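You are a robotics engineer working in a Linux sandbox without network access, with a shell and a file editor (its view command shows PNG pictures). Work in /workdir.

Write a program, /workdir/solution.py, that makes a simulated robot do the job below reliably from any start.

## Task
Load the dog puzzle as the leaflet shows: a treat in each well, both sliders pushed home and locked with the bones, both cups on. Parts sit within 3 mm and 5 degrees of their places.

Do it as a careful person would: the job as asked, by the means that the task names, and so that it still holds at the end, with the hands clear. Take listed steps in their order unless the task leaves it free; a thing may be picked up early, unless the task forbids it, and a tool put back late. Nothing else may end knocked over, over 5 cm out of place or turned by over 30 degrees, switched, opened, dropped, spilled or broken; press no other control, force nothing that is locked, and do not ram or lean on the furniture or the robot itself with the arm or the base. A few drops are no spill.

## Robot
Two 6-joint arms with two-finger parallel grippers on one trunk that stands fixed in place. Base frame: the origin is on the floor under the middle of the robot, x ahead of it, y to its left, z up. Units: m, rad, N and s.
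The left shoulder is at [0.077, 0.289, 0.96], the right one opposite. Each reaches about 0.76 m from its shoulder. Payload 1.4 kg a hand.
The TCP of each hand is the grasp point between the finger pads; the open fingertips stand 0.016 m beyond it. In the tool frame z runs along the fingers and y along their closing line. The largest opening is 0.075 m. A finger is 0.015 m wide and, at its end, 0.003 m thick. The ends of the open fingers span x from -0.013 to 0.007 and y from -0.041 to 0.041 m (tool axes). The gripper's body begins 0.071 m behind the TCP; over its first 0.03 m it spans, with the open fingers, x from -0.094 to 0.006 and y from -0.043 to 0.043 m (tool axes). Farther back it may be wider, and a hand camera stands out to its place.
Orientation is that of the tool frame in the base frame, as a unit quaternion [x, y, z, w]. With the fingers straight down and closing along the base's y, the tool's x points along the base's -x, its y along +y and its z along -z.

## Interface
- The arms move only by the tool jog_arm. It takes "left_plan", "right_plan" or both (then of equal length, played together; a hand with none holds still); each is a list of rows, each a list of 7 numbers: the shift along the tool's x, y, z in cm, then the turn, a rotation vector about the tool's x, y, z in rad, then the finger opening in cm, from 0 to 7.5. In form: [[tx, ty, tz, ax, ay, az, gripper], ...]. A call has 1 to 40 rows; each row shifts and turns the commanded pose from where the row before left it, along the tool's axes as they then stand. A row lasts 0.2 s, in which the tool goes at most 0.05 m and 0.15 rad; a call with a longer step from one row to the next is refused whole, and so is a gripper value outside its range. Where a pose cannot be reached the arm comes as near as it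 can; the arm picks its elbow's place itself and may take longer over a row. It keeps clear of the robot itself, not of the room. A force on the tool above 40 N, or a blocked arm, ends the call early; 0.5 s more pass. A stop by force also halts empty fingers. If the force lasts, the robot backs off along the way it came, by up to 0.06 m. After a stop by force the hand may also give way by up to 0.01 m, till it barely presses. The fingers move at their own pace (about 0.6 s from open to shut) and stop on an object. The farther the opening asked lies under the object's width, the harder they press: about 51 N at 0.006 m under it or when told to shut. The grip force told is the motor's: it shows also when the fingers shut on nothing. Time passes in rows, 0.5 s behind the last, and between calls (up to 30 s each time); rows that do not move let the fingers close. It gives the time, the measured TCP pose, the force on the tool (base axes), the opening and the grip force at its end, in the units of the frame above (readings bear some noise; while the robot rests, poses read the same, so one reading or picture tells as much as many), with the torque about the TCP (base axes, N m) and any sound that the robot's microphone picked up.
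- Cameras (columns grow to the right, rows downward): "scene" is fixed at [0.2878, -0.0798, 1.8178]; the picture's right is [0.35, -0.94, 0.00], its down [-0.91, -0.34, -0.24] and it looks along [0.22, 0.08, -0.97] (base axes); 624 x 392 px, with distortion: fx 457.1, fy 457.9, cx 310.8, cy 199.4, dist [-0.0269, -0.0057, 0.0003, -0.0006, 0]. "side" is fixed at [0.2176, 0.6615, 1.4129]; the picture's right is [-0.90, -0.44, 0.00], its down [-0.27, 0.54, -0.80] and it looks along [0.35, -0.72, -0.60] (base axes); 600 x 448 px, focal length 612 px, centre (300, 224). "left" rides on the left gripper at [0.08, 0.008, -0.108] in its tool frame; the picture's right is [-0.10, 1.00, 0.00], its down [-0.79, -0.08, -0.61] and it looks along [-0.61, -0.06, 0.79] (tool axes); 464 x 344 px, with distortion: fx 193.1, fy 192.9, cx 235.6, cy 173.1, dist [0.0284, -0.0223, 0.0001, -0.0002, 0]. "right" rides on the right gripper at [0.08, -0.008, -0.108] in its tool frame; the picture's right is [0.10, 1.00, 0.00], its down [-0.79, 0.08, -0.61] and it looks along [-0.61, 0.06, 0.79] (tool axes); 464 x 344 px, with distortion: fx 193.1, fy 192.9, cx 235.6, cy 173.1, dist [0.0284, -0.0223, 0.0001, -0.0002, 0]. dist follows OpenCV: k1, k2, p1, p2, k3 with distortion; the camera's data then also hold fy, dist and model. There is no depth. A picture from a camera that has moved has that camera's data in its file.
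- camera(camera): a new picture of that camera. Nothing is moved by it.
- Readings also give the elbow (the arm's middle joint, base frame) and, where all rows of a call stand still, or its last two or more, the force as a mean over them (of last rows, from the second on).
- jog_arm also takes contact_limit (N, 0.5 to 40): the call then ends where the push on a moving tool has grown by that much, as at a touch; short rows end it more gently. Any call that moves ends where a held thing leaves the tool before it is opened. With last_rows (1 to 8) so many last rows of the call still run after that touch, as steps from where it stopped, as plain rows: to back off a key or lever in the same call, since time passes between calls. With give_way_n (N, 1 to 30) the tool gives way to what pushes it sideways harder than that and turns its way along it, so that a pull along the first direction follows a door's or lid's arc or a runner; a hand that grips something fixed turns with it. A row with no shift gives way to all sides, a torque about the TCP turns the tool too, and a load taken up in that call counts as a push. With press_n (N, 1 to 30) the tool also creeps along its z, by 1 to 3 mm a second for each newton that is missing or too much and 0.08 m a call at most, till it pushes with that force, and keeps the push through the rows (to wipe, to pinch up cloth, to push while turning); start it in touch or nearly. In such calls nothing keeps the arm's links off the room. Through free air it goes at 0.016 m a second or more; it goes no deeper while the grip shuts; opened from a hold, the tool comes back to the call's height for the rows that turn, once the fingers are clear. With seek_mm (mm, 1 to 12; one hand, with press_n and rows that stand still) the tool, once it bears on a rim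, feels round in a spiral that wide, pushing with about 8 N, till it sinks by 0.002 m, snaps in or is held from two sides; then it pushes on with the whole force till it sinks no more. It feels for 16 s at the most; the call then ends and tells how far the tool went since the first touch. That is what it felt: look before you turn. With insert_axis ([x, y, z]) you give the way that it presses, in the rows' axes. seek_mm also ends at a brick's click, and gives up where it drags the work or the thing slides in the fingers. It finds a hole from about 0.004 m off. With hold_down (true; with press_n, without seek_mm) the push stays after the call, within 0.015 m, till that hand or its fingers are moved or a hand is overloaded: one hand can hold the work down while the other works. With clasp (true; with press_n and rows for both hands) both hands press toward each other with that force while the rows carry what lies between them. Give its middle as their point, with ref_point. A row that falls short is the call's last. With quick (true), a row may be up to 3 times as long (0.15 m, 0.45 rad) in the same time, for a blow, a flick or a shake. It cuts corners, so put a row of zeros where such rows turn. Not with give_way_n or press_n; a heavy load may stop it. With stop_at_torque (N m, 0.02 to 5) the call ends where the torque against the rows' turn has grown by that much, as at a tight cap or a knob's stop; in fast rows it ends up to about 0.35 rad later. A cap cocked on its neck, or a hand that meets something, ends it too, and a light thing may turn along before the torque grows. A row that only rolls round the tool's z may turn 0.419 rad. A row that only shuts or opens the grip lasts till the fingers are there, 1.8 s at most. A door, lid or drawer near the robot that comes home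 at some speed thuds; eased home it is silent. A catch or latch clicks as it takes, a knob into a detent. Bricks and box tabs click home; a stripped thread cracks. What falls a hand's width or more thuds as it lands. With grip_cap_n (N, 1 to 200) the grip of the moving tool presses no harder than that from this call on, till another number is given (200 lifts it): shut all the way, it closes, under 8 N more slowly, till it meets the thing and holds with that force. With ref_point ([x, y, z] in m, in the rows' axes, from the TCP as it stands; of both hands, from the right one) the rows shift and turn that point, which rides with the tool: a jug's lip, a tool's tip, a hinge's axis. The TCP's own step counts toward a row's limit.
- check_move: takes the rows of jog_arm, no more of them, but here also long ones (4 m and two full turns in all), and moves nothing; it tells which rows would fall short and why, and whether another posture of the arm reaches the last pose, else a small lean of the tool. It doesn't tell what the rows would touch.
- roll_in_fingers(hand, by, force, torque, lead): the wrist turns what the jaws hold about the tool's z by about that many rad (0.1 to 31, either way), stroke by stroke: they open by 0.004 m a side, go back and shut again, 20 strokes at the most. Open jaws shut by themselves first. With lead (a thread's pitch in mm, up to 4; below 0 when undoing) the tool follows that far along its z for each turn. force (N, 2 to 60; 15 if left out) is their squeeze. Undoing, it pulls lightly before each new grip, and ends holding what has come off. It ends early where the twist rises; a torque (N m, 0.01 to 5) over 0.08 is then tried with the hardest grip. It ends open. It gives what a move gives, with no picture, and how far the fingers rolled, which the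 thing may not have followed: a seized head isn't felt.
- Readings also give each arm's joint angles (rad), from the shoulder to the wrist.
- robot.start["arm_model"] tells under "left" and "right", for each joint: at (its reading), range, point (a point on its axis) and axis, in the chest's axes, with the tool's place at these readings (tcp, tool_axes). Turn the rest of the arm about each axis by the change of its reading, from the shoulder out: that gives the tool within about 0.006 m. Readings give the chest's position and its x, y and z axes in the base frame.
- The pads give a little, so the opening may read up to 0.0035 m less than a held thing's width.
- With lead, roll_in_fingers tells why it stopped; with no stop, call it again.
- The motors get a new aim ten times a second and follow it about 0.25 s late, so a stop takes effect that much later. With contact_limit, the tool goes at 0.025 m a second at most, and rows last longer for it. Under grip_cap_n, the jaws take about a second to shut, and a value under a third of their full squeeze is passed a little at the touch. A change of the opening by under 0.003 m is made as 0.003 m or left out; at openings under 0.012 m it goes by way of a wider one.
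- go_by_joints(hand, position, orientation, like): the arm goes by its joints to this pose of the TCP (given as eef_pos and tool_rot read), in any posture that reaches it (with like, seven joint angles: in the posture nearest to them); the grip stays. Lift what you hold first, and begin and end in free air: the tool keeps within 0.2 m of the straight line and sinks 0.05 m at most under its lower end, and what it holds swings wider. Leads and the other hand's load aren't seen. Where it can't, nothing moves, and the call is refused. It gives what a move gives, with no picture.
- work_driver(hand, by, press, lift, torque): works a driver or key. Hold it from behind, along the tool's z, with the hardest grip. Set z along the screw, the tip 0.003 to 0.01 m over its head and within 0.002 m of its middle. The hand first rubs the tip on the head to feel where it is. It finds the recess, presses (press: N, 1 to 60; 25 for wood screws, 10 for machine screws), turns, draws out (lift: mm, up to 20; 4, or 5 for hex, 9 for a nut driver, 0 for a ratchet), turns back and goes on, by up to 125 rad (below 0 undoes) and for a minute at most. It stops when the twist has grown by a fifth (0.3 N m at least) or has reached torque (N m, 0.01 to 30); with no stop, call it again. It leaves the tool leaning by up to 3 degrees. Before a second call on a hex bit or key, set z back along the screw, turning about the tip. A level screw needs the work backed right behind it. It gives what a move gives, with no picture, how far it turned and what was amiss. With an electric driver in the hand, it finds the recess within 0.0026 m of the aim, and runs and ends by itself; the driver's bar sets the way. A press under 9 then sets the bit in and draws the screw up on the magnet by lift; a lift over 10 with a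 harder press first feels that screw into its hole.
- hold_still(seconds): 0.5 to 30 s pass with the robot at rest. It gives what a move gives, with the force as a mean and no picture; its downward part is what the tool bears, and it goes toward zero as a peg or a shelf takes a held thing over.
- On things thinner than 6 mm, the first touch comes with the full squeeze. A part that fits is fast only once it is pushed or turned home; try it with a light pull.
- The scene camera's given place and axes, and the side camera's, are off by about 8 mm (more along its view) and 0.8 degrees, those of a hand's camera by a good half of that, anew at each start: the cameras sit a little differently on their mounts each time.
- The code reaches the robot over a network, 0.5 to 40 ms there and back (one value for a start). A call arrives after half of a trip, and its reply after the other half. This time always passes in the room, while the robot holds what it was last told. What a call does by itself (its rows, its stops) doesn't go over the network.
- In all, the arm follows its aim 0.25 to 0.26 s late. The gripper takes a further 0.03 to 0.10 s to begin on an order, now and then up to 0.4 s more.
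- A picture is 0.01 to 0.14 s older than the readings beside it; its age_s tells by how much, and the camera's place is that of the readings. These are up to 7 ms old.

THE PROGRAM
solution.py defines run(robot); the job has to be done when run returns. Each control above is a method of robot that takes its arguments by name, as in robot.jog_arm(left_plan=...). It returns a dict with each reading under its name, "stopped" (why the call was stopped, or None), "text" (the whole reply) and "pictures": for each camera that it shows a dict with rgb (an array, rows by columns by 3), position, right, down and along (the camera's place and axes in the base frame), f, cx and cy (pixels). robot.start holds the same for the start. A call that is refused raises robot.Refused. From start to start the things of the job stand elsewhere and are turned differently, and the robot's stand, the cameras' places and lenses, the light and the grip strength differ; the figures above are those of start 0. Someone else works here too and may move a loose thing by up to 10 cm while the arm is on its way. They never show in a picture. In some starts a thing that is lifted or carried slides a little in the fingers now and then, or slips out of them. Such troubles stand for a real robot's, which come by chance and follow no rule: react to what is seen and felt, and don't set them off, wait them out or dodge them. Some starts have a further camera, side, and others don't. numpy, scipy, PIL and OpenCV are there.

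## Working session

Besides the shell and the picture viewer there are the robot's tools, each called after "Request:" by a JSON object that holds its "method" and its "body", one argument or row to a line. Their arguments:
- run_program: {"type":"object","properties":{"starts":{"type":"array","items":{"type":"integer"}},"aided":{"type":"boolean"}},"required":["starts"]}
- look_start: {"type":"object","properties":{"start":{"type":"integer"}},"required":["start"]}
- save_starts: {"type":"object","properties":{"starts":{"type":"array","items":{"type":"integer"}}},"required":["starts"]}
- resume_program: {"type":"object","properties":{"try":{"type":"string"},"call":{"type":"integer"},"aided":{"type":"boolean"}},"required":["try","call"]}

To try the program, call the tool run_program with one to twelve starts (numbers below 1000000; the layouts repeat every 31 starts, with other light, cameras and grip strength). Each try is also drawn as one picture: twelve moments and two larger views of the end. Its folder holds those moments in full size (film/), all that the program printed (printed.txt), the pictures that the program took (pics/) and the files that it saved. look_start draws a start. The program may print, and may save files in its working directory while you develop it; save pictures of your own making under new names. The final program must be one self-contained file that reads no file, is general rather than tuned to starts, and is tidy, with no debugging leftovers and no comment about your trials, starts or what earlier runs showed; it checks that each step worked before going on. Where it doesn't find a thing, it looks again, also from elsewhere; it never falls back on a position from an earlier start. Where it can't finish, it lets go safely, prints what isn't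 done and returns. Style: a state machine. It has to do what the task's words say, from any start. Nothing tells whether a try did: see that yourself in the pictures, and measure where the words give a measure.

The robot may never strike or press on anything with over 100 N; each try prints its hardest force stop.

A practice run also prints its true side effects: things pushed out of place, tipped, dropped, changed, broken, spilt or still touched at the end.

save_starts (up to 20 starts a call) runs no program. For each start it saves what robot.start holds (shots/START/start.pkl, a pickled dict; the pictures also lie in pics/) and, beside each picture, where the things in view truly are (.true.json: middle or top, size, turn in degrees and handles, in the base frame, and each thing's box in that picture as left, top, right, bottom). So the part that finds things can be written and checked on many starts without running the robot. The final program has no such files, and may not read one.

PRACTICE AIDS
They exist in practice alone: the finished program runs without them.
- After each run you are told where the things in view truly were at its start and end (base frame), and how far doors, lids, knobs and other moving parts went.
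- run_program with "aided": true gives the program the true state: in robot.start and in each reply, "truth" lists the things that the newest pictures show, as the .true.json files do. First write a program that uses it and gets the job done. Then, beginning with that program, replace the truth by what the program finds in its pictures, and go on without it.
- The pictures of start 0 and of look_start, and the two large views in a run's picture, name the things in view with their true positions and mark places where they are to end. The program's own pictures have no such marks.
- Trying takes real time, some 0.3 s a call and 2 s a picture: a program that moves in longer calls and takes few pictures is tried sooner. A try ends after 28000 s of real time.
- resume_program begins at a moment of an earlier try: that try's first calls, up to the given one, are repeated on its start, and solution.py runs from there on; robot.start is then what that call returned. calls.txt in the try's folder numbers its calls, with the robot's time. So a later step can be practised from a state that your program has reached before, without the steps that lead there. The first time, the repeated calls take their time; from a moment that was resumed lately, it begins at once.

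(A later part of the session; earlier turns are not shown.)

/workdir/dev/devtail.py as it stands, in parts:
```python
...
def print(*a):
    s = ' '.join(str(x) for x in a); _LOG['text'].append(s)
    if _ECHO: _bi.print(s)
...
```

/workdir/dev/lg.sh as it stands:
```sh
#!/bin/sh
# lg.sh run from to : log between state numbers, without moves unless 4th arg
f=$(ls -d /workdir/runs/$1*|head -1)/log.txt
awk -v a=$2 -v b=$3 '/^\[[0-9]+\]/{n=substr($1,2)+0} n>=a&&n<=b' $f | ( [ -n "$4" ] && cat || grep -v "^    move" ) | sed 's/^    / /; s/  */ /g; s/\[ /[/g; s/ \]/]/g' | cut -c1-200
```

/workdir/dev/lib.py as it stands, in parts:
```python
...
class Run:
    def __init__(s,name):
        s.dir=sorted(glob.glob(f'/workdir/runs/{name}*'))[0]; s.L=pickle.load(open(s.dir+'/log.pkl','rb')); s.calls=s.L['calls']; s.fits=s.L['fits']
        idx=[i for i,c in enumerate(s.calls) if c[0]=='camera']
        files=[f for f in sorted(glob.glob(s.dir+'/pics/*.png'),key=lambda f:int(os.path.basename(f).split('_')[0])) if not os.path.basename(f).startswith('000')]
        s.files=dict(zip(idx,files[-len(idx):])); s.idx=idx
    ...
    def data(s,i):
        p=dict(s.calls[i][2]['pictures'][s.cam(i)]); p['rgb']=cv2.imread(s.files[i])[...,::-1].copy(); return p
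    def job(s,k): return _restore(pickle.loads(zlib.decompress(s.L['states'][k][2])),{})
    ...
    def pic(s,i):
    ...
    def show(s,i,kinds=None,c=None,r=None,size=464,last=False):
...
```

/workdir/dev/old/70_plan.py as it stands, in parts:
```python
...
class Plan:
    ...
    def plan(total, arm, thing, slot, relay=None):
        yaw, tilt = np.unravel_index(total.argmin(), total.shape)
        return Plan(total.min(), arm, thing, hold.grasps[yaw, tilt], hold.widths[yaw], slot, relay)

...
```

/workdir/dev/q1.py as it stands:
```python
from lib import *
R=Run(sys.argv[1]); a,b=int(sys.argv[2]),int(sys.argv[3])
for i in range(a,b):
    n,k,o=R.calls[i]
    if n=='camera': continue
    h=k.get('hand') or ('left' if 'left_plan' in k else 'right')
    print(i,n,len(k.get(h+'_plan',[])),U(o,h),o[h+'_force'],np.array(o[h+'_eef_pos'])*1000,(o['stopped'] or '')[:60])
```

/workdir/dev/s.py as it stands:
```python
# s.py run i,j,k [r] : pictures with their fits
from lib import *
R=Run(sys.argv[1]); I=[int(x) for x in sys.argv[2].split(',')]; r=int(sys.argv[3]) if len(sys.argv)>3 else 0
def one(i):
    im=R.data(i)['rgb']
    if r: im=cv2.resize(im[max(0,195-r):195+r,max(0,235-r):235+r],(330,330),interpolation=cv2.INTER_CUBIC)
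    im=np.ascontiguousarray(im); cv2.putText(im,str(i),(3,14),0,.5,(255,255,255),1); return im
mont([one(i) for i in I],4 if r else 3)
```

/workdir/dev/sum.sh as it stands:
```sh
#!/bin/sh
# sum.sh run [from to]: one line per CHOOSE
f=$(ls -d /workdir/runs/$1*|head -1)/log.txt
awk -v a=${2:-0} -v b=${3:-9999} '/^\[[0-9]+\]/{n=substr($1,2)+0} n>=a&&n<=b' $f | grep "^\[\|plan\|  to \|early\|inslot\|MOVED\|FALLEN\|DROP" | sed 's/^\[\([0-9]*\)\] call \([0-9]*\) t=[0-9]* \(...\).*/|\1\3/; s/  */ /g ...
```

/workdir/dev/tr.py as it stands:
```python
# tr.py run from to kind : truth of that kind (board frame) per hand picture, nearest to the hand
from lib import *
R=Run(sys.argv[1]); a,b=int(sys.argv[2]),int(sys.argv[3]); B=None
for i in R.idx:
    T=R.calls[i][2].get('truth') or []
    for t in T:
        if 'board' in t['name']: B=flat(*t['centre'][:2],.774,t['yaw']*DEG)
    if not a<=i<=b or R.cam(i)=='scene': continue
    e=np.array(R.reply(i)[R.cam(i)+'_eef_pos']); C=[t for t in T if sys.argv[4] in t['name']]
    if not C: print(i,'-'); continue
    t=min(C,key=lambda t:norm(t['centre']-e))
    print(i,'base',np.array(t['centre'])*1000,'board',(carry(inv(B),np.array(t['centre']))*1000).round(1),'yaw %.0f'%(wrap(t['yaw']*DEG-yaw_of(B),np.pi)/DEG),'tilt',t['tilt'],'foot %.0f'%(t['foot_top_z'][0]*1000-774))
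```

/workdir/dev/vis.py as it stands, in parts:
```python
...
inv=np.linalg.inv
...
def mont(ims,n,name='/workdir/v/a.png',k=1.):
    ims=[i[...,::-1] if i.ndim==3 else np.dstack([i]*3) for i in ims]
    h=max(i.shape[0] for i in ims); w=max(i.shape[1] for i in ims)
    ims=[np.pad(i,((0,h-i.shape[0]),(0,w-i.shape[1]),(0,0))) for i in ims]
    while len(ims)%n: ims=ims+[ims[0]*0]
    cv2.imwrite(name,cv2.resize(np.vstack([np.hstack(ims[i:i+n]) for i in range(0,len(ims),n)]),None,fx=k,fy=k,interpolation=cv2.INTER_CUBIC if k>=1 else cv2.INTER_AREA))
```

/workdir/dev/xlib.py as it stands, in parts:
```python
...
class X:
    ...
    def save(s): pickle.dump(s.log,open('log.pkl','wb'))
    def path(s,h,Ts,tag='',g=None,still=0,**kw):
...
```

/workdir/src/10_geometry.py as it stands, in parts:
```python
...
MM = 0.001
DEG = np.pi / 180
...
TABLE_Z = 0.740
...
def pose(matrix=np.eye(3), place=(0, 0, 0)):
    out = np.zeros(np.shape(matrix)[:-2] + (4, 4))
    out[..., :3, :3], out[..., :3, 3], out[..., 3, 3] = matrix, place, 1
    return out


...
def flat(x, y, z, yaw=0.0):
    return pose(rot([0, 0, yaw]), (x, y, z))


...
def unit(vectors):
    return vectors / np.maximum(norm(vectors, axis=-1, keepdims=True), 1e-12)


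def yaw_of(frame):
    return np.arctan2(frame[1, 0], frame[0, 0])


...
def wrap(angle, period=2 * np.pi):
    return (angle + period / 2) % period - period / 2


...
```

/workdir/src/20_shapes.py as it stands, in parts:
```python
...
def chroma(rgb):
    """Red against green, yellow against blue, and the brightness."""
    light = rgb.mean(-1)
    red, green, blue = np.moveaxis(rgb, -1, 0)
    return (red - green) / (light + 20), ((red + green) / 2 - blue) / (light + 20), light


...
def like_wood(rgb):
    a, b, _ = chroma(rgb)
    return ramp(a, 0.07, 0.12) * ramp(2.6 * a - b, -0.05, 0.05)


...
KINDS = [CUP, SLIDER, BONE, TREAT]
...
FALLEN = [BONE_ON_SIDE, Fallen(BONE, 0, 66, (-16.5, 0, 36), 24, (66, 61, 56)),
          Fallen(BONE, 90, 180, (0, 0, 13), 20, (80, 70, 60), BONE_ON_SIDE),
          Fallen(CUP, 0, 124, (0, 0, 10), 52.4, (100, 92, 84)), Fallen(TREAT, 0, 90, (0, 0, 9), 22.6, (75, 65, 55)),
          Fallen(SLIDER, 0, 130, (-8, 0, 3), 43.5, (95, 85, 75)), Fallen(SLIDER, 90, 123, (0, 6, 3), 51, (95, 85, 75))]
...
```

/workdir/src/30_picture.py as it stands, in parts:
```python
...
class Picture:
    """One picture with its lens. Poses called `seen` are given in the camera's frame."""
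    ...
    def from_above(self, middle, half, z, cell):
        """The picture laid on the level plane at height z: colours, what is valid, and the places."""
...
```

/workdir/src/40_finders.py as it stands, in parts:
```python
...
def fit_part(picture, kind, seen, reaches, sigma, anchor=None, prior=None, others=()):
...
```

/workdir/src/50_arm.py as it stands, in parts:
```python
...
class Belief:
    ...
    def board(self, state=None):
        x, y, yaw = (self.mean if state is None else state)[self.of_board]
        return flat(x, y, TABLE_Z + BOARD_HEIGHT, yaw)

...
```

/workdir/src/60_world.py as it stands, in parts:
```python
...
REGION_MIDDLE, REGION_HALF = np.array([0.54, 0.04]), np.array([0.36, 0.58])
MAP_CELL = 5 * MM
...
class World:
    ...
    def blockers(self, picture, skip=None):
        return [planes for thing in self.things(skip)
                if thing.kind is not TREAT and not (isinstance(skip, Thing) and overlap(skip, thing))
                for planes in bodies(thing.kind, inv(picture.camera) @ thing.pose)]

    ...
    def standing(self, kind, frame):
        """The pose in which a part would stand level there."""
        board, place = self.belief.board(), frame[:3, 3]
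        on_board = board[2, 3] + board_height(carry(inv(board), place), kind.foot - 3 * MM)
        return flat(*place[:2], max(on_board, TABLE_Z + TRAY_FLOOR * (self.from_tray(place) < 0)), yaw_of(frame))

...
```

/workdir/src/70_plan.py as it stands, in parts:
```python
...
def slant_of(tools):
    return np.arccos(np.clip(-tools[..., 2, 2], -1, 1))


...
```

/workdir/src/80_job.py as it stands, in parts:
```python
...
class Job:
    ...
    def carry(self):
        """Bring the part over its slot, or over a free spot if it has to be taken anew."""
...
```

```bash
cd /workdir/dev; grep -n "did not close" ../runs/019_start26/log.txt; sh sum.sh 019_start26 | tail -12; sh lg.sh 019_start26 119 126 m; python3 tr.py 019_start26 370 392 bone
```

```text
589:grasp ended early: the fingers did not close on the bone
74CHO|75INS m0.83 [0 0 -0.2 -58.4 1.1 0 ] True|76PUS|77INS m0.66 [0 0 -0.2 -0.1 -1.4 0 ] True
78CHO 5.1 R slider [538.7 -302.1] t0 y80 w 17 |79APP 4.4 R slider [539.3 -301.2] t0 y80 w 17 |80GRA LIF CAR to [300 40] SET REL
85CHO 1.5 L slider [299.9 40.7 740 ] t14 y-60 w 17 |86APP 1.1 L slider [301.1 40.3 740 ] t14 y-60 w 17 |87GRAgrasp: the slider is not between the fingers|88REC|89SUR
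90CHO 1.6 L slider [338.4 84.8 740 ] t14 y-60 w 17 |91APP 1.1 L slider [339.9 85.2 740 ] t14 y-60 w 17 |92GRA LIF CAR to L slider|95INS REL
97CHO|98INS m0.75 [0 0 0.4 57.8 1.2 0 ] True|99PUS|100INS m0.83 [0 0 0.6 0.1 0.1 0 ] True
101CHO 5.4 R bone [527.2 -233.6] t21 y0 w 45 |102APP 4.8 R bone [526.3 -233.2] t21 y0 w 45 |103GRA LIF CAR to R bone|106INS REL
108CHO|109INS m0.71 [0 0 -0.7 0.1 -0.6 0 ] True
110CHO 13.7 R bone [716. -283.2 740 ] t48 y30 w 45 |111APP 14.3 R bone [716.3 -284.9 740 ] t48 y28 w 46 |112GRAgrasp: the fingers did not close on the bone|113REC|114SUR
115CHO 26.9 R bone [744.8 -268.8 740 ] t48 y-10 w 24 |116APP FALLEN 0 [760.8 -276.4 740 ] y-7 m0.58|117SUR
118CHO|119SEA|120SUR
121CHO|122SEA|123FIN

[119] call 394 t=854 SEARCH
 move r to [680.8 -268.8 870.8] err [-0.1 -0.8 -1.1] 0.34deg F [-2.7, 0.5, -0.6] op 75.0
 pic 396 no board
 track fallen bone [760.8 -276.4] ok 40 m0.64 n1 [-2.1 0.1 0.] tilt 0.0
 track bone [707.9 -287.6] NO 36 m0.04 n12 [0. 0. 0.] tilt 0.0
 track fallen bone [758.7 -276.4] ok 40 m0.64 n1 [-0. -0. 0.] tilt 0.0
 track bone [707.9 -287.6] NO 36 m0.04 n12 [0. 0. 0.] tilt 0.0
 track fallen bone [759.2 -276.8] ok 39 m0.62 n1 [-0.5 0.4 -0.] tilt 0.0
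 track fallen bone [727.2 -276.8] NO 38 m0.15 n12 [0. 0. 0.] tilt 0.0
 move r to [617.5 -260. 870.7] err [-1. 0.5 -1.6] 0.26deg F [1.7, 0.2, 0.1] op 75.0
 pic 399 no board
 track fallen bone [758.7 -276.4] ok 34 m0.51 n6 [4.8 -0.9 0.] tilt 0.0
 track cup [612. -176.] ok 168 m0.71 n1 [-0.2 3.5 0.] tilt 0.0
 track cup [629.6 -320.] ok 157 m0.76 n1 [2.3 4.2 0.] tilt 0.0
 track bone [707.9 -287.6] NO 38 m0.06 n12 [0. 0. 0.] tilt 0.0
 track fallen bone [763.6 -277.3] ok 32 m0.50 n7 [0.2 -0. -0.] tilt 0.0
 track cup [611.8 -172.5] ok 168 m0.71 n1 [0. 0. -0.] tilt 0.0
 track cup [631.9 -315.8] ok 157 m0.76 n1 [-0. 0. -0.] tilt 0.0
 track bone [707.9 -287.6] NO 38 m0.06 n12 [0. 0. 0.] tilt 0.0
 track fallen bone [762. -276.] ok 34 m0.52 n3 [1.7 -1.1 0.] tilt 0.0
 track fallen bone [592.4 -334.4] NO 118 m0.35 n12 [0. 0. 0.] tilt 0.0
 move r to [617.5 -390. 870.7] err [-0.2 -2.2 0.7] 0.13deg F [-2.3, 0.3, -0.8] op 75.0
 pic 402 no board
 track cup [631.9 -315.8] ok 149 m0.71 n1 [-1.6 -0.2 -0.] tilt 0.0
 track bone [707.9 -287.6] NO 55 m0.04 n12 [0. 0. 0.] tilt 0.0
 track cup [630.3 -315.9] ok 148 m0.71 n1 [0. 0. -0.] tilt 0.0
 track bone [707.9 -287.6] NO 55 m0.04 n12 [0. 0. 0.] tilt 0.0
 move r to [623.2 -138.3 877.6] err [1.3 0.7 -0.] 0.10deg F [-1.9, -1.0, -0.1] op 75.0
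 pic 405 no board
 track cup [611.8 -172.5] ok 106 m0.72 n1 [-1. 0.6 -0.] tilt 0.0
 track cup [610.8 -171.8] ok 106 m0.72 n1 [0. -0. 0.] tilt 0.0
 track fallen bone [624.4 -130.] NO 64 m0.16 n12 [0. 0. 0.] tilt 0.0
 move r to [520.6 -206.7 874.1] err [0.6 1.4 -0.2] 0.24deg F [0.7, 0.2, 0.5] op 75.0
 pic 407 no board
 track cup [610.9 -171.8] ok 149 m0.73 n1 [-0. -1.1 -0.] tilt 0.0
 track cup [610.8 -172.9] ok 149 m0.73 n1 [-0. -0. 0.] tilt 0.0
 move r to [530.1 -334.1 874.1] err [-1.3 0.6 -0.8] 0.50deg F [-1.6, -0.5, -0.1] op 75.0
 pic 409 no board
 track cup [630.3 -315.9] ok 152 m0.73 n1 [0. -0.2 -0.] tilt 0.0
 track cup [630.3 -316.1] ok 151 m0.73 n1 [0. -0. -0.] tilt 0.0
 move r to [496.5 -93.5 874.1] err [0.5 1.3 -0.4] 0.27deg F [-1.6, -0.7, -0.6] op 75.0
 pic 411 no board (231 0.52)
 track fallen bone [588.8 -128.4] NO 92 m0.37 n12 [0. 0. 0.] tilt 0.0
 move r to [614.6 -32. 870.8] err [2.3 -0.5 0.6] 0.14deg F [-1.9, -1.6, 0.3] op 75.0
 pic 414 board 141 0.74 jump 0.08deg 0.7mm
 track treat [794.4 -19.2] NO 0 m0.00 n12 [0. 0. 0.] tilt 0.0
 track treat [781.6 24.] NO 8 m0.00 n12 [0. 0. 0.] tilt 0.0
 track treat [794.4 -19.2] NO 0 m0.00 n12 [0. 0. 0.] tilt 0.0
 track treat [781.6 24.] NO 8 m0.00 n12 [0. 0. 0.] tilt 0.0
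 move r to [447.6 -246.3 880.] err [-0.2 1.8 0.] 0.23deg F [-2.2, 0.3, -1.1] op 75.0
 pic 416 board 306 0.63 jump 0.19deg 0.6mm
 move r to [508.7 -18.1 876.1] err [0.3 0.3 -0.4] 0.24deg F [-1.2, 0.2, 0.1] op 75.0
 pic 419 board 416 0.71 jump 0.06deg 0.6mm
 track fallen bone [510.4 1.6] NO 65 m0.13 n12 [0. 0. 0.] tilt 0.0
 move r to [459.2 -361.6 874.1] err [-0.3 1.9 0.2] 0.16deg F [0.0, -0.1, 0.1] op 75.0
 pic 421 board 252 0.63 jump 0.09deg 0.1mm
 move r to [444.6 -110. 880.] err [-0. 1.7 -1.] 0.20deg F [-1.3, -1.8, -0.7] op 75.0
 pic 424 board 359 0.72 jump 0.24deg 1.0mm
 move r to [273.6 -436.7 956.7] err [-2.2 0.2 0.6] 0.42deg F [1.3, 0.2, 0.2] op 75.0
 move l to [625.3 146.3 877.6] err [-0.3 -1.6 0.1] 0.42deg F [-2.6, 0.8, -0.4] op 75.0
 pic 428 no board
 move l to [446.5 43.5 874.1] err [-0. 0.5 0.] 0.24deg F [-0.4, -0.4, 0.3] op 75.0
 pic 431 board 405 0.79 jump 0.11deg 1.4mm
 track slider [301.1 40.3] NO 0 m0.00 n12 [0. 0. 0.] tilt 0.0
 track slider [301.1 40.3] NO 0 m0.00 n12 [0. 0. 0.] tilt 0.0
 track fallen bone [426. 85.6] NO 58 m0.19 n12 [0. 0. 0.] tilt 0.0
 track fallen bone [444.4 84.] NO 26 m0.10 n12 [0. 0. 0.] tilt 0.0
 move l to [540. 186.8 874.1] err [-0.1 -2.9 1.4] 0.32deg F [-2.1, 0.6, 0.1] op 75.0
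 pic 434 board 296 0.80 jump 0.04deg 0.6mm
 move l to [276.2 425.8 951.5] err [-0.1 -1.2 1.8] 0.56deg F [0.4, 0.3, -0.3] op 75.0
 move r to [335.9 -250.1 874.1] err [0.5 1.8 0.3] 0.14deg F [-1.4, -0.4, -0.3] op 75.0
 pic 437 board 265 0.67 jump 0.13deg 0.1mm
 move r to [335.9 -380.1 874.1] err [0.9 1.2 0.2] 0.32deg F [0.6, 0.9, 0.2] op 75.0
 pic 439 board 227 0.64 jump 0.11deg 0.4mm
 move r to [335.9 -120.1 874.1] err [1.2 -0. 0.5] 0.32deg F [-0.6, -0.2, -0.1] op 75.0
 pic 441 board 147 0.69 jump 0.09deg 0.6mm
 move r to [272.7 -437. 955.9] err [-0.7 -0.5 1.4] 0.24deg F [0.2, -0.2, -0.5] op 75.0
 move l to [453.5 166.5 874.1] err [-0.6 -2.1 0.7] 0.08deg F [-0.9, 0.9, -0.6] op 75.0
 pic 444 board 408 0.79 jump 0.34deg 0.9mm
 move l to [617.5 260. 870.7] err [-0.2 -1.1 -1.7] 0.43deg F [-3.6, 0.2, -1.5] op 75.0
 pic 447 no board
 track fallen bone [697.2 242.4] NO 76 m0.30 n12 [0. 0. 0.] tilt 0.0
 track fallen bone [731.6 260.] NO 41 m0.21 n12 [0. 0. 0.] tilt 0.0
 track fallen bone [739.6 263.2] NO 45 m0.12 n12 [0. 0. 0.] tilt 0.0
 move l to [336.8 0. 874.1] err [0.1 1.5 0.5] 0.26deg F [0.1, 1.9, 0.0] op 75.0
 pic 449 board 226 0.70 jump 0.16deg 1.4mm
 track slider [301.1 40.3] NO 0 m0.00 n12 [0. 0. 0.] tilt 0.0
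 track slider [301.1 40.3] NO 0 m0.00 n12 [0. 0. 0.] tilt 0.0
 move l to [530.1 315.9 874.1] err [0.3 -1.6 0.3] 0.13deg F [-3.0, -0.3, -0.3] op 75.0
 pic 451 no board
 move l to [289.9 185.9 874.1] err [0.6 -0.2 0.3] 0.31deg F [1.1, 0.0, -0.7] op 75.0
 pic 453 board 301 0.79 jump 0.19deg 0.8mm
 move l to [419.9 315.9 874.1] err [-0.7 -1.7 -0.4] 0.24deg F [-1.7, 0.4, 0.7] op 75.0
 pic 455 no board
 move l to [618.3 380.9 870.7] err [0.7 0.9 1.4] 0.17deg F [-1.7, -0.6, 0.2] op 75.0
 pic 458 no board
 move l to [511.6 439.2 874.1] err [1.8 -0.7 1.9] 0.28deg F [5.3, 1.6, 1.0] op 75.0
 pic 460 no board
 track treat [573.8 430.] NO 26 m0.26 n12 [0. 0. 0.] tilt 0.0
 move l to [260.6 313.3 874.1] err [0.7 -1.2 0.3] 0.43deg F [3.6, 2.0, 1.1] op 75.0
 pic 462 no board
 move l to [390.6 443.3 874.1] err [-0.3 -0.8 0.1] 0.31deg F [0.5, 0.0, 0.6] op 75.0
 pic 464 no board
 move l to [260.6 443.3 874.1] err [0.3 -2.1 -0.4] 0.28deg F [0.6, 0.7, -0.3] op 75.0
 pic 466 no board
[120] call 467 t=1220 SURVEY
 move l to [276.9 424.7 951.6] err [0.8 -0.9 0.5] 0.33deg F [0.0, -0.5, -1.2] op 75.0
 board [483.8 80.2] -100.7 tray [545. -235.] f(764,-277)0.80 c(612,-176)0.61 c(630,-320)0.55 t(794,-19)0.70 t(814,-134)0.67 t(866,606)0.59 t(551,429)0.59 t(782,24)0.50 s(301,40)0.50 b(708,-288)0.50
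[121] call 469 t=1225 CHOOSE
[122] call 469 t=1225 SEARCH
 move r to [680.8 -268.8 870.8] err [-0.5 -0.3 -1.2] 0.31deg F [-8.6, 0.1, -0.8] op 75.0
 pic 471 no board
 track fallen bone [763.7 -277.3] ok 41 m0.60 n1 [-4.4 0.4 -0.] tilt 0.0
 track bone [707.9 -287.6] NO 43 m0.03 n12 [0. 0. 0.] tilt 0.0
 track fallen bone [759.3 -276.9] ok 41 m0.60 n1 [-0. 0. 0.] tilt 0.0
 track bone [707.9 -287.6] NO 43 m0.03 n12 [0. 0. 0.] tilt 0.0
 track fallen bone [760.8 -276.8] ok 44 m0.64 n1 [-1.5 0.1 -0.] tilt 0.0
 track fallen bone [728.8 -276.8] NO 37 m0.13 n12 [0. 0. 0.] tilt 0.0
 track fallen bone [787.2 -176.8] NO 47 m0.12 n12 [0. 0. 0.] tilt 0.0
 move r to [617.5 -260. 870.7] err [-2.9 0.8 1.6] 0.65deg F [-9.6, -1.2, -1.4] op 75.0
 pic 474 no board
 track fallen bone [759.3 -276.9] ok 34 m0.54 n1 [-1.4 -0.4 0.] tilt 0.0
 track cup [612. -176.] ok 172 m0.73 n1 [-2.7 2.8 -0.] tilt 0.0
 track cup [629.6 -320.] ok 159 m0.76 n1 [-0.5 4.6 -0.] tilt 0.0
 track bone [707.9 -287.6] NO 45 m0.05 n12 [0. 0. 0.] tilt 0.0
 track fallen bone [757.9 -277.3] ok 34 m0.55 n1 [-0.1 -0.3 -0.] tilt 0.0
 track cup [609.3 -173.2] ok 172 m0.73 n1 [0. -0. 0.] tilt 0.0
 track cup [629.1 -315.4] ok 158 m0.75 n1 [-0. -0. 0.] tilt 0.0
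 track bone [707.9 -287.6] NO 45 m0.05 n12 [0. 0. 0.] tilt 0.0
 track fallen bone [758.8 -276.] ok 33 m0.52 n1 [-0.9 -1.1 0.] tilt 0.0
 track fallen bone [725.2 -274.4] NO 34 m0.14 n12 [0. 0. 0.] tilt 0.0
 move r to [617.5 -390. 870.7] err [-1.3 -2. 0.5] 0.28deg F [-2.2, 0.5, -0.2] op 75.0
 pic 477 no board
 track cup [629.1 -315.5] ok 150 m0.70 n1 [0.7 -1.3 0.] tilt 0.0
 track bone [707.9 -287.6] NO 28 m0.04 n12 [0. 0. 0.] tilt 0.0
 track cup [629.8 -316.8] ok 150 m0.70 n1 [0. 0. 0.] tilt 0.0
 track bone [707.9 -287.6] NO 28 m0.04 n12 [0. 0. 0.] tilt 0.0
 move r to [623.2 -138.3 877.6] err [0.4 1.3 0.2] 0.07deg F [-2.1, -0.9, -0.6] op 75.0
 pic 480 no board
 track cup [609.3 -173.2] ok 105 m0.74 n1 [1.2 0. 0.] tilt 0.0
 track cup [610.4 -173.1] ok 105 m0.74 n1 [0. 0. -0.] tilt 0.0
 track fallen bone [624.4 -131.6] NO 62 m0.11 n12 [0. 0. 0.] tilt 0.0
 track fallen bone [739.6 -136.4] NO 66 m0.29 n12 [0. 0. 0.] tilt 0.0
 move r to [520.6 -206.7 874.1] err [-0.8 1. 0.] 0.39deg F [-6.8, -3.1, -1.0] op 75.0
 pic 482 no board
 track cup [610.4 -173.1] ok 142 m0.70 n1 [-1. -0.1 -0.] tilt 0.0
 track cup [609.4 -173.2] ok 141 m0.70 n1 [0. -0. 0.] tilt 0.0
 move r to [530.1 -334.1 874.1] err [-0.1 1.1 -0.7] 0.15deg F [2.8, 0.3, 0.2] op 75.0
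 pic 484 no board
 track cup [629.8 -316.8] ok 154 m0.76 n1 [1.1 1.3 -0.] tilt 0.0
 track cup [630.9 -315.5] ok 154 m0.76 n1 [0. 0. 0.] tilt 0.0
 move r to [496.5 -93.5 874.1] err [1.3 -0.3 -0.5] 0.28deg F [-1.6, -1.3, -0.9] op 75.0
 pic 486 no board (216 0.50)
 track fallen bone [588.8 -128.4] NO 94 m0.32 n12 [0. 0. 0.] tilt 0.0
 move r to [614.6 -32. 870.8] err [0.5 -0.6 0.2] 0.17deg F [-1.4, -1.5, -0.5] op 75.0
 pic 489 board 143 0.74 jump 0.11deg 0.8mm
 track treat [794.4 -19.2] NO 0 m0.00 n12 [0. 0. 0.] tilt 0.0
 track treat [781.6 24.] NO 4 m0.00 n12 [0. 0. 0.] tilt 0.0
 track treat [794.4 -19.2] NO 0 m0.00 n12 [0. 0. 0.] tilt 0.0
 track treat [781.6 24.] NO 4 m0.00 n12 [0. 0. 0.] tilt 0.0
 move r to [447.6 -246.3 880.] err [0.4 1.3 -0.6] 0.17deg F [-1.2, -0.2, -0.1] op 75.0
 pic 491 board 306 0.63 jump 0.05deg 0.4mm
 move r to [508.7 -18.1 876.1] err [1.2 -0.1 1.6] 0.25deg F [-1.5, -1.0, -0.1] op 75.0
 pic 494 board 421 0.71 jump 0.08deg 0.4mm
 track fallen bone [520.8 3.2] NO 54 m0.12 n12 [0. 0. 0.] tilt 0.0
 track fallen bone [508.8 1.6] NO 58 m0.09 n12 [0. 0. 0.] tilt 0.0
 move r to [459.2 -361.6 874.1] err [0.4 0.5 1.2] 0.30deg F [1.3, 0.4, 0.6] op 75.0
 pic 496 board 253 0.62 jump 0.14deg 0.3mm
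 move r to [444.6 -110. 880.] err [0.3 0.6 0.2] 0.26deg F [-2.1, -0.6, -0.5] op 75.0
 pic 499 board 362 0.72 jump 0.10deg 0.7mm
 track fallen bone [454. -128.4] NO 72 m0.18 n12 [0. 0. 0.] tilt 0.0
 move r to [272.7 -436.8 956.] err [-2.1 0.9 2.] 0.14deg F [0.5, -0.2, 0.8] op 75.0
 move l to [625.3 146.3 877.6] err [1. -0.3 0.7] 0.16deg F [-0.3, 0.7, 0.5] op 75.0
 pic 503 no board
 move l to [446.5 43.5 874.1] err [1.6 0.8 -1.1] 0.29deg F [-0.3, -0.7, -0.3] op 75.0
 pic 506 board 409 0.80 jump 0.14deg 0.4mm
 track slider [301.1 40.3] NO 0 m0.00 n12 [0. 0. 0.] tilt 0.0
 track slider [301.1 40.3] NO 0 m0.00 n12 [0. 0. 0.] tilt 0.0
 track fallen bone [426. 85.6] NO 52 m0.21 n12 [0. 0. 0.] tilt 0.0
 track fallen bone [444.4 84.] NO 25 m0.08 n12 [0. 0. 0.] tilt 0.0
 move l to [540. 186.8 874.1] err [-1. 0.4 -0.5] 0.23deg F [-2.0, 0.1, -0.2] op 75.0
 pic 509 board 285 0.80 jump 0.20deg 0.7mm
 move l to [276.9 426.2 951.9] err [-0.4 -1.7 -0.2] 0.20deg F [1.1, -0.7, 0.1] op 75.0
 move r to [335.9 -250.1 874.1] err [0.8 1.7 0.5] 0.25deg F [2.2, -0.7, 1.0] op 75.0
 pic 512 board 267 0.67 jump 0.10deg 0.2mm
 move r to [335.9 -380.1 874.1] err [-1.2 1.2 0.4] 0.30deg F [-0.3, 0.7, -0.7] op 75.0
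 pic 514 board 224 0.64 jump 0.07deg 0.2mm
 move r to [335.9 -120.1 874.1] err [0.7 0.2 0.] 0.24deg F [-0.6, -0.7, 0.2] op 75.0
 pic 516 board 150 0.72 jump 0.13deg 0.6mm
 move r to [272.6 -437.1 956.] err [0.8 0. 1.7] 0.53deg F [1.1, -0.3, -1.1] op 75.0
 move l to [453.5 166.5 874.1] err [0.1 0.6 0.4] 0.30deg F [-1.9, 1.8, -1.2] op 75.0
 pic 519 board 399 0.79 jump 0.20deg 0.8mm
 move l to [617.5 260. 870.7] err [0.6 0.6 -0.6] 0.36deg F [-7.9, 0.5, -0.1] op 75.0
 pic 522 no board
 track fallen bone [697.2 242.4] NO 79 m0.31 n12 [0. 0. 0.] tilt 0.0
 track fallen bone [726.8 260.] NO 46 m0.25 n12 [0. 0. 0.] tilt 0.0
 track fallen bone [739.6 263.2] NO 41 m0.18 n12 [0. 0. 0.] tilt 0.0
 move l to [336.8 0. 874.1] err [0. 1.2 -1.3] 0.53deg F [-5.9, 5.2, -1.0] op 75.0
 pic 524 board 225 0.70 jump 0.17deg 1.8mm
 track slider [301.1 40.3] NO 0 m0.00 n12 [0. 0. 0.] tilt 0.0
 track slider [301.1 40.3] NO 0 m0.00 n12 [0. 0. 0.] tilt 0.0
 move l to [530.1 315.9 874.1] err [-1. -1.4 0.7] 0.28deg F [-6.6, -1.1, -0.4] op 75.0
 pic 526 no board
 move l to [289.9 185.9 874.1] err [0.2 -0.7 -0.6] 0.31deg F [1.3, -0.1, 0.5] op 75.0
 pic 528 board 310 0.81 jump 0.18deg 0.8mm
 move l to [419.9 315.9 874.1] err [0.2 -0.3 -1.4] 0.30deg F [-0.6, 0.2, 0.1] op 75.0
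 pic 530 no board
 move l to [618.3 380.9 870.7] err [0.6 -0.2 1.8] 0.34deg F [-2.6, -0.6, -0.4] op 75.0
 pic 533 no board
 move l to [511.6 439.2 874.1] err [0.4 -0.7 -0.4] 0.30deg F [-0.8, -0.2, 0.3] op 75.0
 pic 535 no board
 track treat [551.2 428.8] NO 33 m0.21 n12 [0. 0. 0.] tilt 0.0
 track treat [573.8 427.5] NO 34 m0.39 n12 [0. 0. 0.] tilt 0.0
 track treat [551.2 428.8] NO 33 m0.21 n12 [0. 0. 0.] tilt 0.0
 move l to [260.6 313.3 874.1] err [1. -0.2 -0.4] 0.40deg F [0.4, 2.2, 0.7] op 75.0
 pic 537 no board
 move l to [390.6 443.3 874.1] err [-0.2 -1. -1.7] 0.16deg F [-0.6, -0.2, -0.5] op 75.0
 pic 539 no board
 move l to [260.6 443.3 874.1] err [1.4 -0.5 -0.2] 0.42deg F [-0.1, 0.3, 1.1] op 75.0
 pic 541 no board
[123] call 542 t=1591 FINISH
 move l to [277.3 424.7 951.4] err [1. -1.2 1.4] 0.43deg F [0.8, 0.3, 1.2] op 75.0
Not done: left bone, left cup, right cup
left [[12.3, 9.2, -15.0, 71.4, 42.3, -31.3], [0.0, -0.0, -0.0, -0.0, -0.0, 0.0], [0.0, 4.5, 36.8, 13.4, 3.8, 0.0], [1.8, 0.2, -0.1, -0.0, 0.8, 0.8], [-10.0, -18.1, 0.2, 5.6, 1.9, -7.9], [-2.9, 6.7, 3.
right [[1.8, 11.3, -18.3, 33.2, 16.7, 29.4], [0.0, 0.0, -0.0, -0.0, 0.0, 0.0], [0.0, 6.7, 36.9, 6.2, 17.6, 0.0], [2.1, 0.6, 0.2, 0.5, 0.7, 0.3], [-0.7, -14.2, 0.1, -4.5, -2.6, -3.0], [-6.3, -1.6, -2.3
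END truth BAD t1 t2 t2 t1 s1/0 s1/0 b146/0!z0t0 b1/0 c382/0!z-24t0 c260/0!z-24t0
END cpu 421s clock 1595.6 calls 544 pics 166
370 base [526.   3. 774.] board [72.4 46.7  0. ] yaw 0 tilt 1 foot -21
375 base [526.   3. 770.] board [72.4 46.7 -4. ] yaw 0 tilt 0 foot -25
378 base [ 729. -280.  761.] board [311.5 299.9 -13. ] yaw 46 tilt 0 foot -34
381 base [ 729. -280.  761.] board [311.5 299.9 -13. ] yaw 46 tilt 0 foot -34
383 base [ 729. -280.  761.] board [311.5 299.9 -13. ] yaw 46 tilt 0 foot -34
391 base [ 773. -273.  751.] board [296.2 341.8 -23. ] yaw 4 tilt 87 foot -36
```

```bash
cd /workdir/dev; sh lg.sh 019_start26 111 113 m; python3 q1.py 019_start26 376 388; python3 s.py 019_start26 378,381,383
```

```text
[111] call 376 t=794 APPROACH
 move r to [708.4 -287.6 829.4] err [0. -0.7 1.5] 0.47deg F [-3.2, 0.2, -0.4] op 75.0
 pic 378 no board
 track bone [716. -283.2] ok 140 m0.47 n12 [0.3 -1.7 -0.] tilt 0.0
 plan 14.3 right bone [716.3 -284.9 740.] tilt 48 yaw 28 w 46 
[112] call 379 t=804 GRASP
 grip 62.4 -> 62.0 F 0.0
 move r to [708.6 -289.1 785.4] err [-0.6 0.1 -1.2] 0.16deg F [-3.1, 0.4, 0.3] op 62.0
 pic 381 no board
 track bone [716.3 -284.9] ok 114 m0.67 n1 [-6. -3. -0.] tilt 0.0
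 move r to [701.9 -290.5 785.4] err [-0.9 0.6 0.1] 0.18deg F [-0.1, -0.5, 0.3] op 62.0
 pic 383 no board
 track bone [710.2 -287.9] ok 89 m0.57 n1 [-2.4 0.3 0.] tilt 0.0
 grip 0.0 -> 0.0 F 0.1
 grip 62.4 -> 62.2 F 0.2
grasp ended early: the fingers did not close on the bone
[113] call 386 t=818 RECOVER
 move r to [701.3 -290.2 822.4] err [-0.8 1.1 -2.7] 0.44deg F [-8.0, 0.7, 0.5] op 62.2
376 jog_arm 39 [-0.06  1.22  0.65  0.48 -0.44 -0.45] [-3.2, 0.2, -0.4] [ 719.1 -285.4  841.9] 
377 hold_still 0 [-0.06  1.22  0.65  0.48 -0.44 -0.45] [-3.0, 0.5, -0.4] [ 719.1 -285.3  841.9] 
379 jog_arm 1 [-0.06  1.23  0.65  0.48 -0.44 -0.44] [9.8, -0.8, -0.7] [ 718.3 -285.2  836.4] 
380 jog_arm 9 [-0.06  1.27  0.75  0.33 -0.42 -0.42] [-3.1, 0.4, 0.3] [ 718.9 -285.7  794.2] 
382 jog_arm 11 [-0.03  1.16  0.97  0.16 -0.27 -0.26] [-0.1, -0.5, 0.3] [ 711.8 -287.7  796. ] 
384 jog_arm 1 [-0.03  1.16  0.97  0.16 -0.26 -0.26] [-0.1, -0.6, 0.4] [ 712.3 -287.7  795.5] 
385 jog_arm 1 [-0.03  1.17  0.97  0.16 -0.26 -0.26] [-0.9, 0.5, -0.2] [ 711.7 -286.9  793.6] 
386 jog_arm 8 [-0.03  1.11  0.93  0.26 -0.26 -0.26] [-8.0, 0.7, 0.5] [ 710.9 -286.   830.5] 
387 jog_arm 35 [-0.55 -0.01  1.91  1.09 -0.    0.01] [0.2, 0.3, -0.8] [ 282.  -436.7  957.8] 
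```

View /workdir/v/a.png

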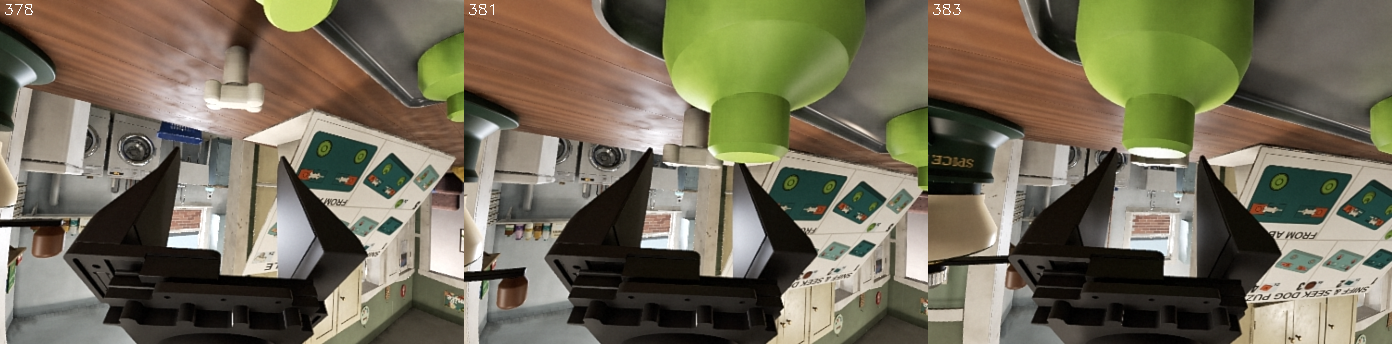

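```bash
cd /workdir/dev; python3 - <<'E'
from lib import *
R=Run('019_start26')
j=R.job(112)
for t in j.world.loose: print(t.kind.name,t.pose[:3,3]*1000,round(t.score,2),yaw_of(t.pose)/DEG)
for i in (378,381,383):
    F=[f for f in R.fits if f[0]==i and f[1]=='bone']; f=max(F,key=lambda f:f[7]); P=f[6]@f[3]; print(i,P[:3,3]*1000,yaw_of(P)/DEG,'cam',f[6][:3,3]*1000)
for t in R.calls[378][2]['truth']: print(t['name'],np.round(t['centre'],3),t.get('yaw'))
mont([R.show(i,['bone'],c=(235,130),r=70,size=420,last=(i!=378)) for i in (378,381,383)],3)
E
sed -n 40,85p ../src/20_shapes.py; grep "  board \[" ../runs/019_start26/log.txt | head -3
```

```text
bone [ 716.26 -284.94  739.96] 0.8 128.4457914701495
cup [ 611.87 -173.02  744.02] 0.8 -7.844938357035045e-07
cup [ 629.6 -320.   744. ] 0.55 0.0
treat [794.4 -19.2 740. ] 0.7 0.0
treat [ 813.6 -134.4  740. ] 0.67 0.0
treat [866.4 606.4 740. ] 0.59 0.0
slider [301.07  40.34 740.  ] 0.5 29.985942646709372
378 [ 718.16 -283.98  737.8 ] 124.42373117937383 cam [ 592.81 -359.52  843.19]
381 [ 710.24 -287.92  739.94] 117.6626263554046 cam [ 590.21 -356.5   797.36]
383 [ 707.85 -287.61  739.98] 118.99155668784904 cam [ 572.76 -334.69  798.15]
dog puzzle board [0.49 0.08 0.76] -101.0
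liver treat [0.46 0.18 0.77] 19.0
liver treat [0.43 0.01 0.77] -21.0
liver treat [ 0.52 -0.04  0.76] -77.0
liver treat [0.56 0.18 0.76] 174.0
puzzle slider [ 0.52 -0.04  0.78] -101.0
puzzle cup [ 0.62 -0.17  0.77] -90.0
locking bone [0.53 0.   0.77] -101.0
puzzle slider [0.56 0.18 0.78] -101.0
puzzle cup [ 0.64 -0.31  0.77] 136.0
locking bone [ 0.73 -0.28  0.76] -55.0
puzzle parts tray [ 0.56 -0.23  0.75] -90.0
mill crank [ 0.85 -0.43  0.91] -90.0
mill hopper [ 0.85 -0.47  0.85] -90.0
knurled setting ring [ 0.85 -0.47  0.88] -90.0
spice mill body [ 0.85 -0.47  0.83] -90.0
def chroma(rgb):
    """Red against green, yellow against blue, and the brightness."""
    light = rgb.mean(-1)
    red, green, blue = np.moveaxis(rgb, -1, 0)
    return (red - green) / (light + 20), ((red + green) / 2 - blue) / (light + 20), light


def like_board(rgb):
    a, b, _ = chroma(rgb)
    return ramp(-a, 0.08, 0.18) * ramp(-b, -0.18, -0.05)


def like_wood(rgb):
    a, b, _ = chroma(rgb)
    return ramp(a, 0.07, 0.12) * ramp(2.6 * a - b, -0.05, 0.05)


def like_metal(rgb):
    a, b, _ = chroma(rgb)
    return ramp(-np.abs(a), -0.16, -0.1) * ramp(-np.abs(b), -0.32, -0.22)


def like_cup(rgb):
    a, b, _ = chroma(rgb)
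    return ramp(-a, -0.06, 0.04) * ramp(b, 0.18, 0.32)


def like_slider(rgb):
    a, b, light = chroma(rgb)
    return np.maximum(ramp(a * (light + 20), 35, 60), ramp(a, 0.45, 0.65)) * ramp(b, 0.2, 0.35)


def like_treat(rgb):
    a, b, light = chroma(rgb)
    shade = 1 - 0.7 * ramp(-light, -45, -15)
    return ramp(a, 0.04 * shade, 0.14 * shade) * ramp(b, -0.05, 0.08 * shade)


def like_bone(rgb):
    a, b, light = chroma(rgb)
    return ramp(-np.abs(a - 0.02), -0.2, -0.11) * ramp(-np.abs(b - 0.08), -0.36, -0.24) * ramp(light, 35, 70)


class Kind:
    """A kind of part. Its frame stands on its foot, z up, x along its length."""

    board [483.8  79.8] -100.7 tray [ 545. -235.] s(538,-302)0.95 s(538,-166)0.94 b(716,-283)0.78 b(527,-234)0.76 c(612,-176)0.61 c(630,-320)0.55 t(452,-168)0.78 t(471,-210)0.75 t(794,-19)0.69 t(471,-261)0.67 t(814,-134)0.67 t(866,606)0.59
    board [483.8  80.4] -100.7 tray [ 545. -235.] s(338,85)0.83 b(716,-283)0.78 b(527,-234)0.75 c(612,-176)0.61 c(630,-320)0.55 t(794,-19)0.70 t(814,-134)0.67 t(866,606)0.59 s(301,40)0.50
    board [483.8  80.8] -100.6 tray [ 545. -235.] c(612,-176)0.61 b(745,-269)0.59 c(630,-320)0.55 t(794,-19)0.70 t(814,-134)0.67 t(866,606)0.60 t(782,24)0.58 b(708,-288)0.50 s(301,40)0.50
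```

View /workdir/v/a.png

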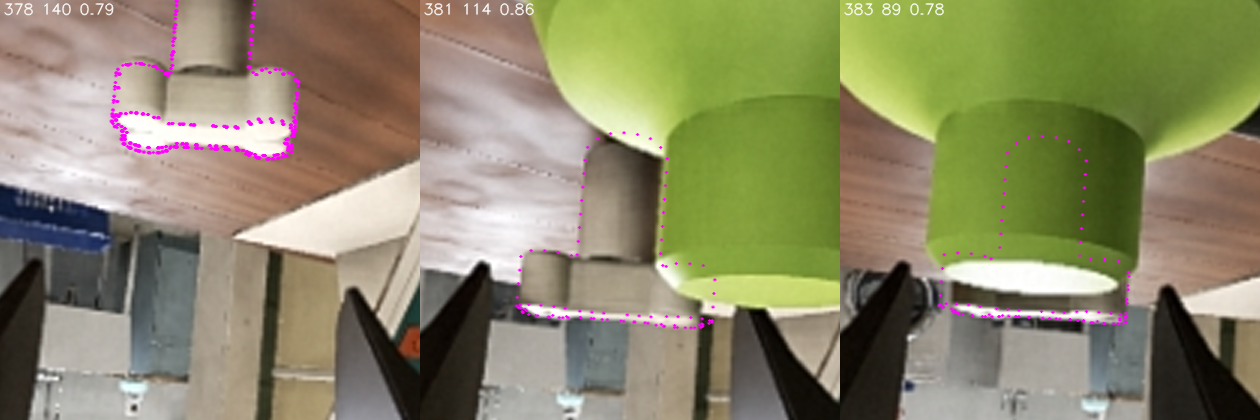

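```bash
cd /workdir/dev; cat > g1.py <<'E'
from lib import *
rows=[]
NM={'treat':'treat','slider':'slider','bone':'bone','cup':'cup'}
for d in sorted(glob.glob('/workdir/runs/01[3-9]_*')):
    if not os.path.exists(d+'/log.pkl'): continue
    try: R=Run(os.path.basename(d))
    except Exception as e: continue
    S=R.L['states']
    for k,(c,name,_) in enumerate(S[:-1]):
        if name!='grasp' or S[k+1][1]!='lift': continue
        try: j=R.job(k)
        except Exception: continue
        th=j.plan.thing
        if th.kind in FALLEN: continue
        I=[i for i in R.idx if c<=i<S[k+1][0]]
        if not I: continue
        i=I[0]; G=th.pose@j.plan.grasp
        if slant_of(G)<25*DEG and np.random.RandomState(k).rand()>.25: continue
        T=None
        for ii in range(i,0,-1):
            b=[t for t in (R.calls[ii][2].get('truth') or []) if 'board' in t['name']]
            if b: B=flat(*b[0]['centre'][:2],.774,b[0]['yaw']*DEG); break
        C=[t for t in R.calls[i][2].get('truth') or [] if th.kind.name in t['name']]
        if not C: continue
        p=R.pic(i); j2=R.job(k+1); M=j2.belief.board()@inv(B)
        t=min(C,key=lambda t:norm(carry(M,np.array(t['centre']))-th.pose[:3,3])); P=carry(M,np.array(t['centre']))
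        if norm((P-th.pose[:3,3])[:2])>.02: continue
        p.board=j2.belief.board(); W=j.world; others=W.blockers(p,th)
        out=unit((th.pose-p.camera)[:3,3]*(1,1,0)); guess=W.standing(th.kind,th.pose)
        r=[slant_of(G)/DEG,KINDS.index(th.kind),(th.pose[:3,3]-P)@out/MM]; Y=[wrap(yaw_of(th.pose)-t['yaw']*DEG-yaw_of(M),np.pi)/DEG]
        for sy,sxy,sz in ((10,8,.1),(10,8,.4),(2,1,.4),(1,.6,.4),(1,.6,1)):
            f=fit_part(p,th.kind,inv(p.camera)@guess,(5,3,2,2),[.1*DEG,.1*DEG,sy*DEG if th.kind.period else 1e-4,sxy*MM,sxy*MM,sz*MM],others=others)
            Q=p.camera@f.seen; r.append((Q[:3,3]-P)@out/MM); Y.append(wrap(yaw_of(Q)-t['yaw']*DEG-yaw_of(M),np.pi)/DEG)
        rows.append(r+Y+[(Q-guess)[2,3]/MM])
np.save('/workdir/dev/g1.npy',np.array(rows))
E
time python3 g1.py; cat > g2.py <<'E'
import numpy as np
np.set_printoptions(precision=1,suppress=True,linewidth=200)
A=np.load('g1.npy')
for k,n in enumerate('tsbc'):
    for a,b in ((0,25),(25,32),(32,40),(40,70)):
        m=(A[:,1]==k)&(A[:,0]>=a)&(A[:,0]<b)
        if m.sum(): print(n,a,m.sum(),'mean',A[m,2:8].mean(0),'rms',np.sqrt((A[m,2:8]**2).mean(0)),'yaw',np.sqrt((A[m,8:14]**2).mean(0)) if k in(1,2) else '','dz',A[m,14].mean().round(1),A[m,14].std().round(1))
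E
python3 g2.py
```

```text
t 0 11 mean [0.  0.1 0.  0.  0.  0. ] rms [2.  2.  1.9 1.9 1.9 1.9] yaw  dz 0.1 0.5
t 25 19 mean [ 0.  -0.3 -0.5 -0.5 -0.4 -0.5] rms [1.3 1.5 1.5 1.5 1.4 1.4] yaw  dz 0.3 0.4
t 32 4 mean [-0.1 -0.2 -0.1 -0.1 -0.1 -0. ] rms [2.2 1.5 1.8 1.9 1.9 2.2] yaw  dz -0.2 0.9
t 40 4 mean [-0.5  0.3  0.2  0.1 -0.1 -0.2] rms [1.6 1.  1.2 1.1 1.1 1.2] yaw  dz 0.3 0.4
s 0 26 mean [0.3 0.4 0.5 0.5 0.5 0.6] rms [1.2 1.2 1.3 1.2 1.2 1.2] yaw [0.4 0.4 0.4 0.4 0.4 0.4] dz -0.4 0.6
s 25 11 mean [-0.2 -0.   0.1  0.  -0.  -0.1] rms [1.1 1.2 1.1 1.1 1.1 1. ] yaw [0.2 0.2 0.2 0.3 0.3 0.3] dz -0.0 0.7
b 0 33 mean [-0.1 -0.1  0.1  0.1  0.1  0.3] rms [1.6 1.7 1.6 1.6 1.6 1.6] yaw [0.3 0.4 0.4 0.4 0.4 0.4] dz -0.4 0.6
b 25 7 mean [-1.3 -0.8 -0.9 -1.  -1.1 -1.2] rms [2.4 1.5 1.3 1.5 1.8 1.8] yaw [0.4 0.8 0.9 0.7 0.6 0.6] dz 0.1 0.8
b 32 11 mean [-2.3 -1.7 -1.5 -1.8 -2.  -2. ] rms [3.4 4.1 3.4 3.3 3.3 3.2] yaw [0.6 1.4 1.1 0.9 0.6 0.7] dz -0.0 0.9
b 40 9 mean [-1.5 -2.8 -1.7 -1.3 -1.4 -1.3] rms [2.7 4.6 3.6 2.4 2.5 2.4] yaw [0.4 1.4 1.4 0.8 0.5 0.5] dz -0.3 1.0
c 0 82 mean [0.  0.1 0.1 0.1 0.1 0.1] rms [1.6 2.1 2.  2.  1.9 1.7] yaw  dz 0.0 0.9
c 25 6 mean [ 0.  -1.2 -1.2 -0.8 -0.5 -0.2] rms [1.1 2.2 2.  1.6 1.3 1.1] yaw  dz -0.5 0.6
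c 32 2 mean [ 0.7 -1.6 -1.2 -0.2  0.3  0.5] rms [1.4 1.7 1.3 1.  1.2 1.3] yaw  dz -1.0 0.3
real	0m32.646s
user	0m32.458s
sys	0m0.226s
```

```bash
cd /workdir/dev; cat > k2.py <<'E'
from lib import *
from scipy import ndimage
def surveys():
    out={}
    for d in sorted(glob.glob('/workdir/runs/01[1-9]_*')):
        if not os.path.exists(d+'/log.pkl'): continue
        n=int(d.split('start')[1]); R=Run(os.path.basename(d)); S=R.L['states']
        k=next((k for k in range(1,len(S)) if S[k][1]=='choose' and S[k-1][1]=='survey'),None)
        if k is None or S[0][1]!='survey': continue
        i=S[k][0]-1; j=R.job(k); p=Picture(R.data(i)); p.camera=j.scene_camera
        out[n]=(R.data(i),j.scene_camera,j.belief.board(),R.calls[i][2]['truth'])
    return out
if __name__=='__main__':
    S=surveys(); pickle.dump(S,open('/workdir/dev/surveys.pkl','wb')); print(sorted(S))
E
python3 k2.py; cat > k3.py <<'E'
from lib import *
S=pickle.load(open('surveys.pkl','rb'))
ims=[]
for n in map(int,sys.argv[1].split(',')):
    d,cam,B,T=S[n]; p=Picture(d); p.camera=cam
    rgb,valid,places=p.from_above(REGION_MIDDLE,REGION_HALF,TABLE_Z+5*MM,MAP_CELL)
    a,b,l=chroma(rgb); w=(like_wood(rgb)>.5)&valid; ma,mb=np.median(a[w]),np.median(b[w]); print(n,round(ma,2),round(mb,2),np.median(l[w]).round())
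    u=unit(np.array([ma,mb])); al=(a*u[0]+b*u[1])/np.hypot(ma,mb); ac=(b*u[0]-a*u[1])/np.hypot(ma,mb)
    f=lambda x:cv2.resize(np.ascontiguousarray((np.clip(x,0,255)*valid[...,None]).astype(np.uint8).transpose(1,0,2)[::-1,::-1]),None,fx=1.7,fy=1.7,interpolation=cv2.INTER_NEAREST)
    g=lambda x:cv2.applyColorMap(np.clip(x,0,255).astype(np.uint8),cv2.COLORMAP_JET)[...,::-1]
    ims+=[f(rgb),f(g(al*128)),f(g(128+ac*256))]
mont(ims,3)
E
python3 k3.py 20,12,0,26
```

```text
[0, 1, 2, 3, 4, 5, 6, 7, 8, 9, 10, 11, 12, 13, 14, 15, 16, 17, 18, 19, 20, 21, 22, 23, 24, 25, 26, 27, 28, 29, 30]
20 0.32 0.36 81.0
12 0.24 0.3 72.0
0 0.23 0.28 86.0
26 0.39 0.42 56.0
```

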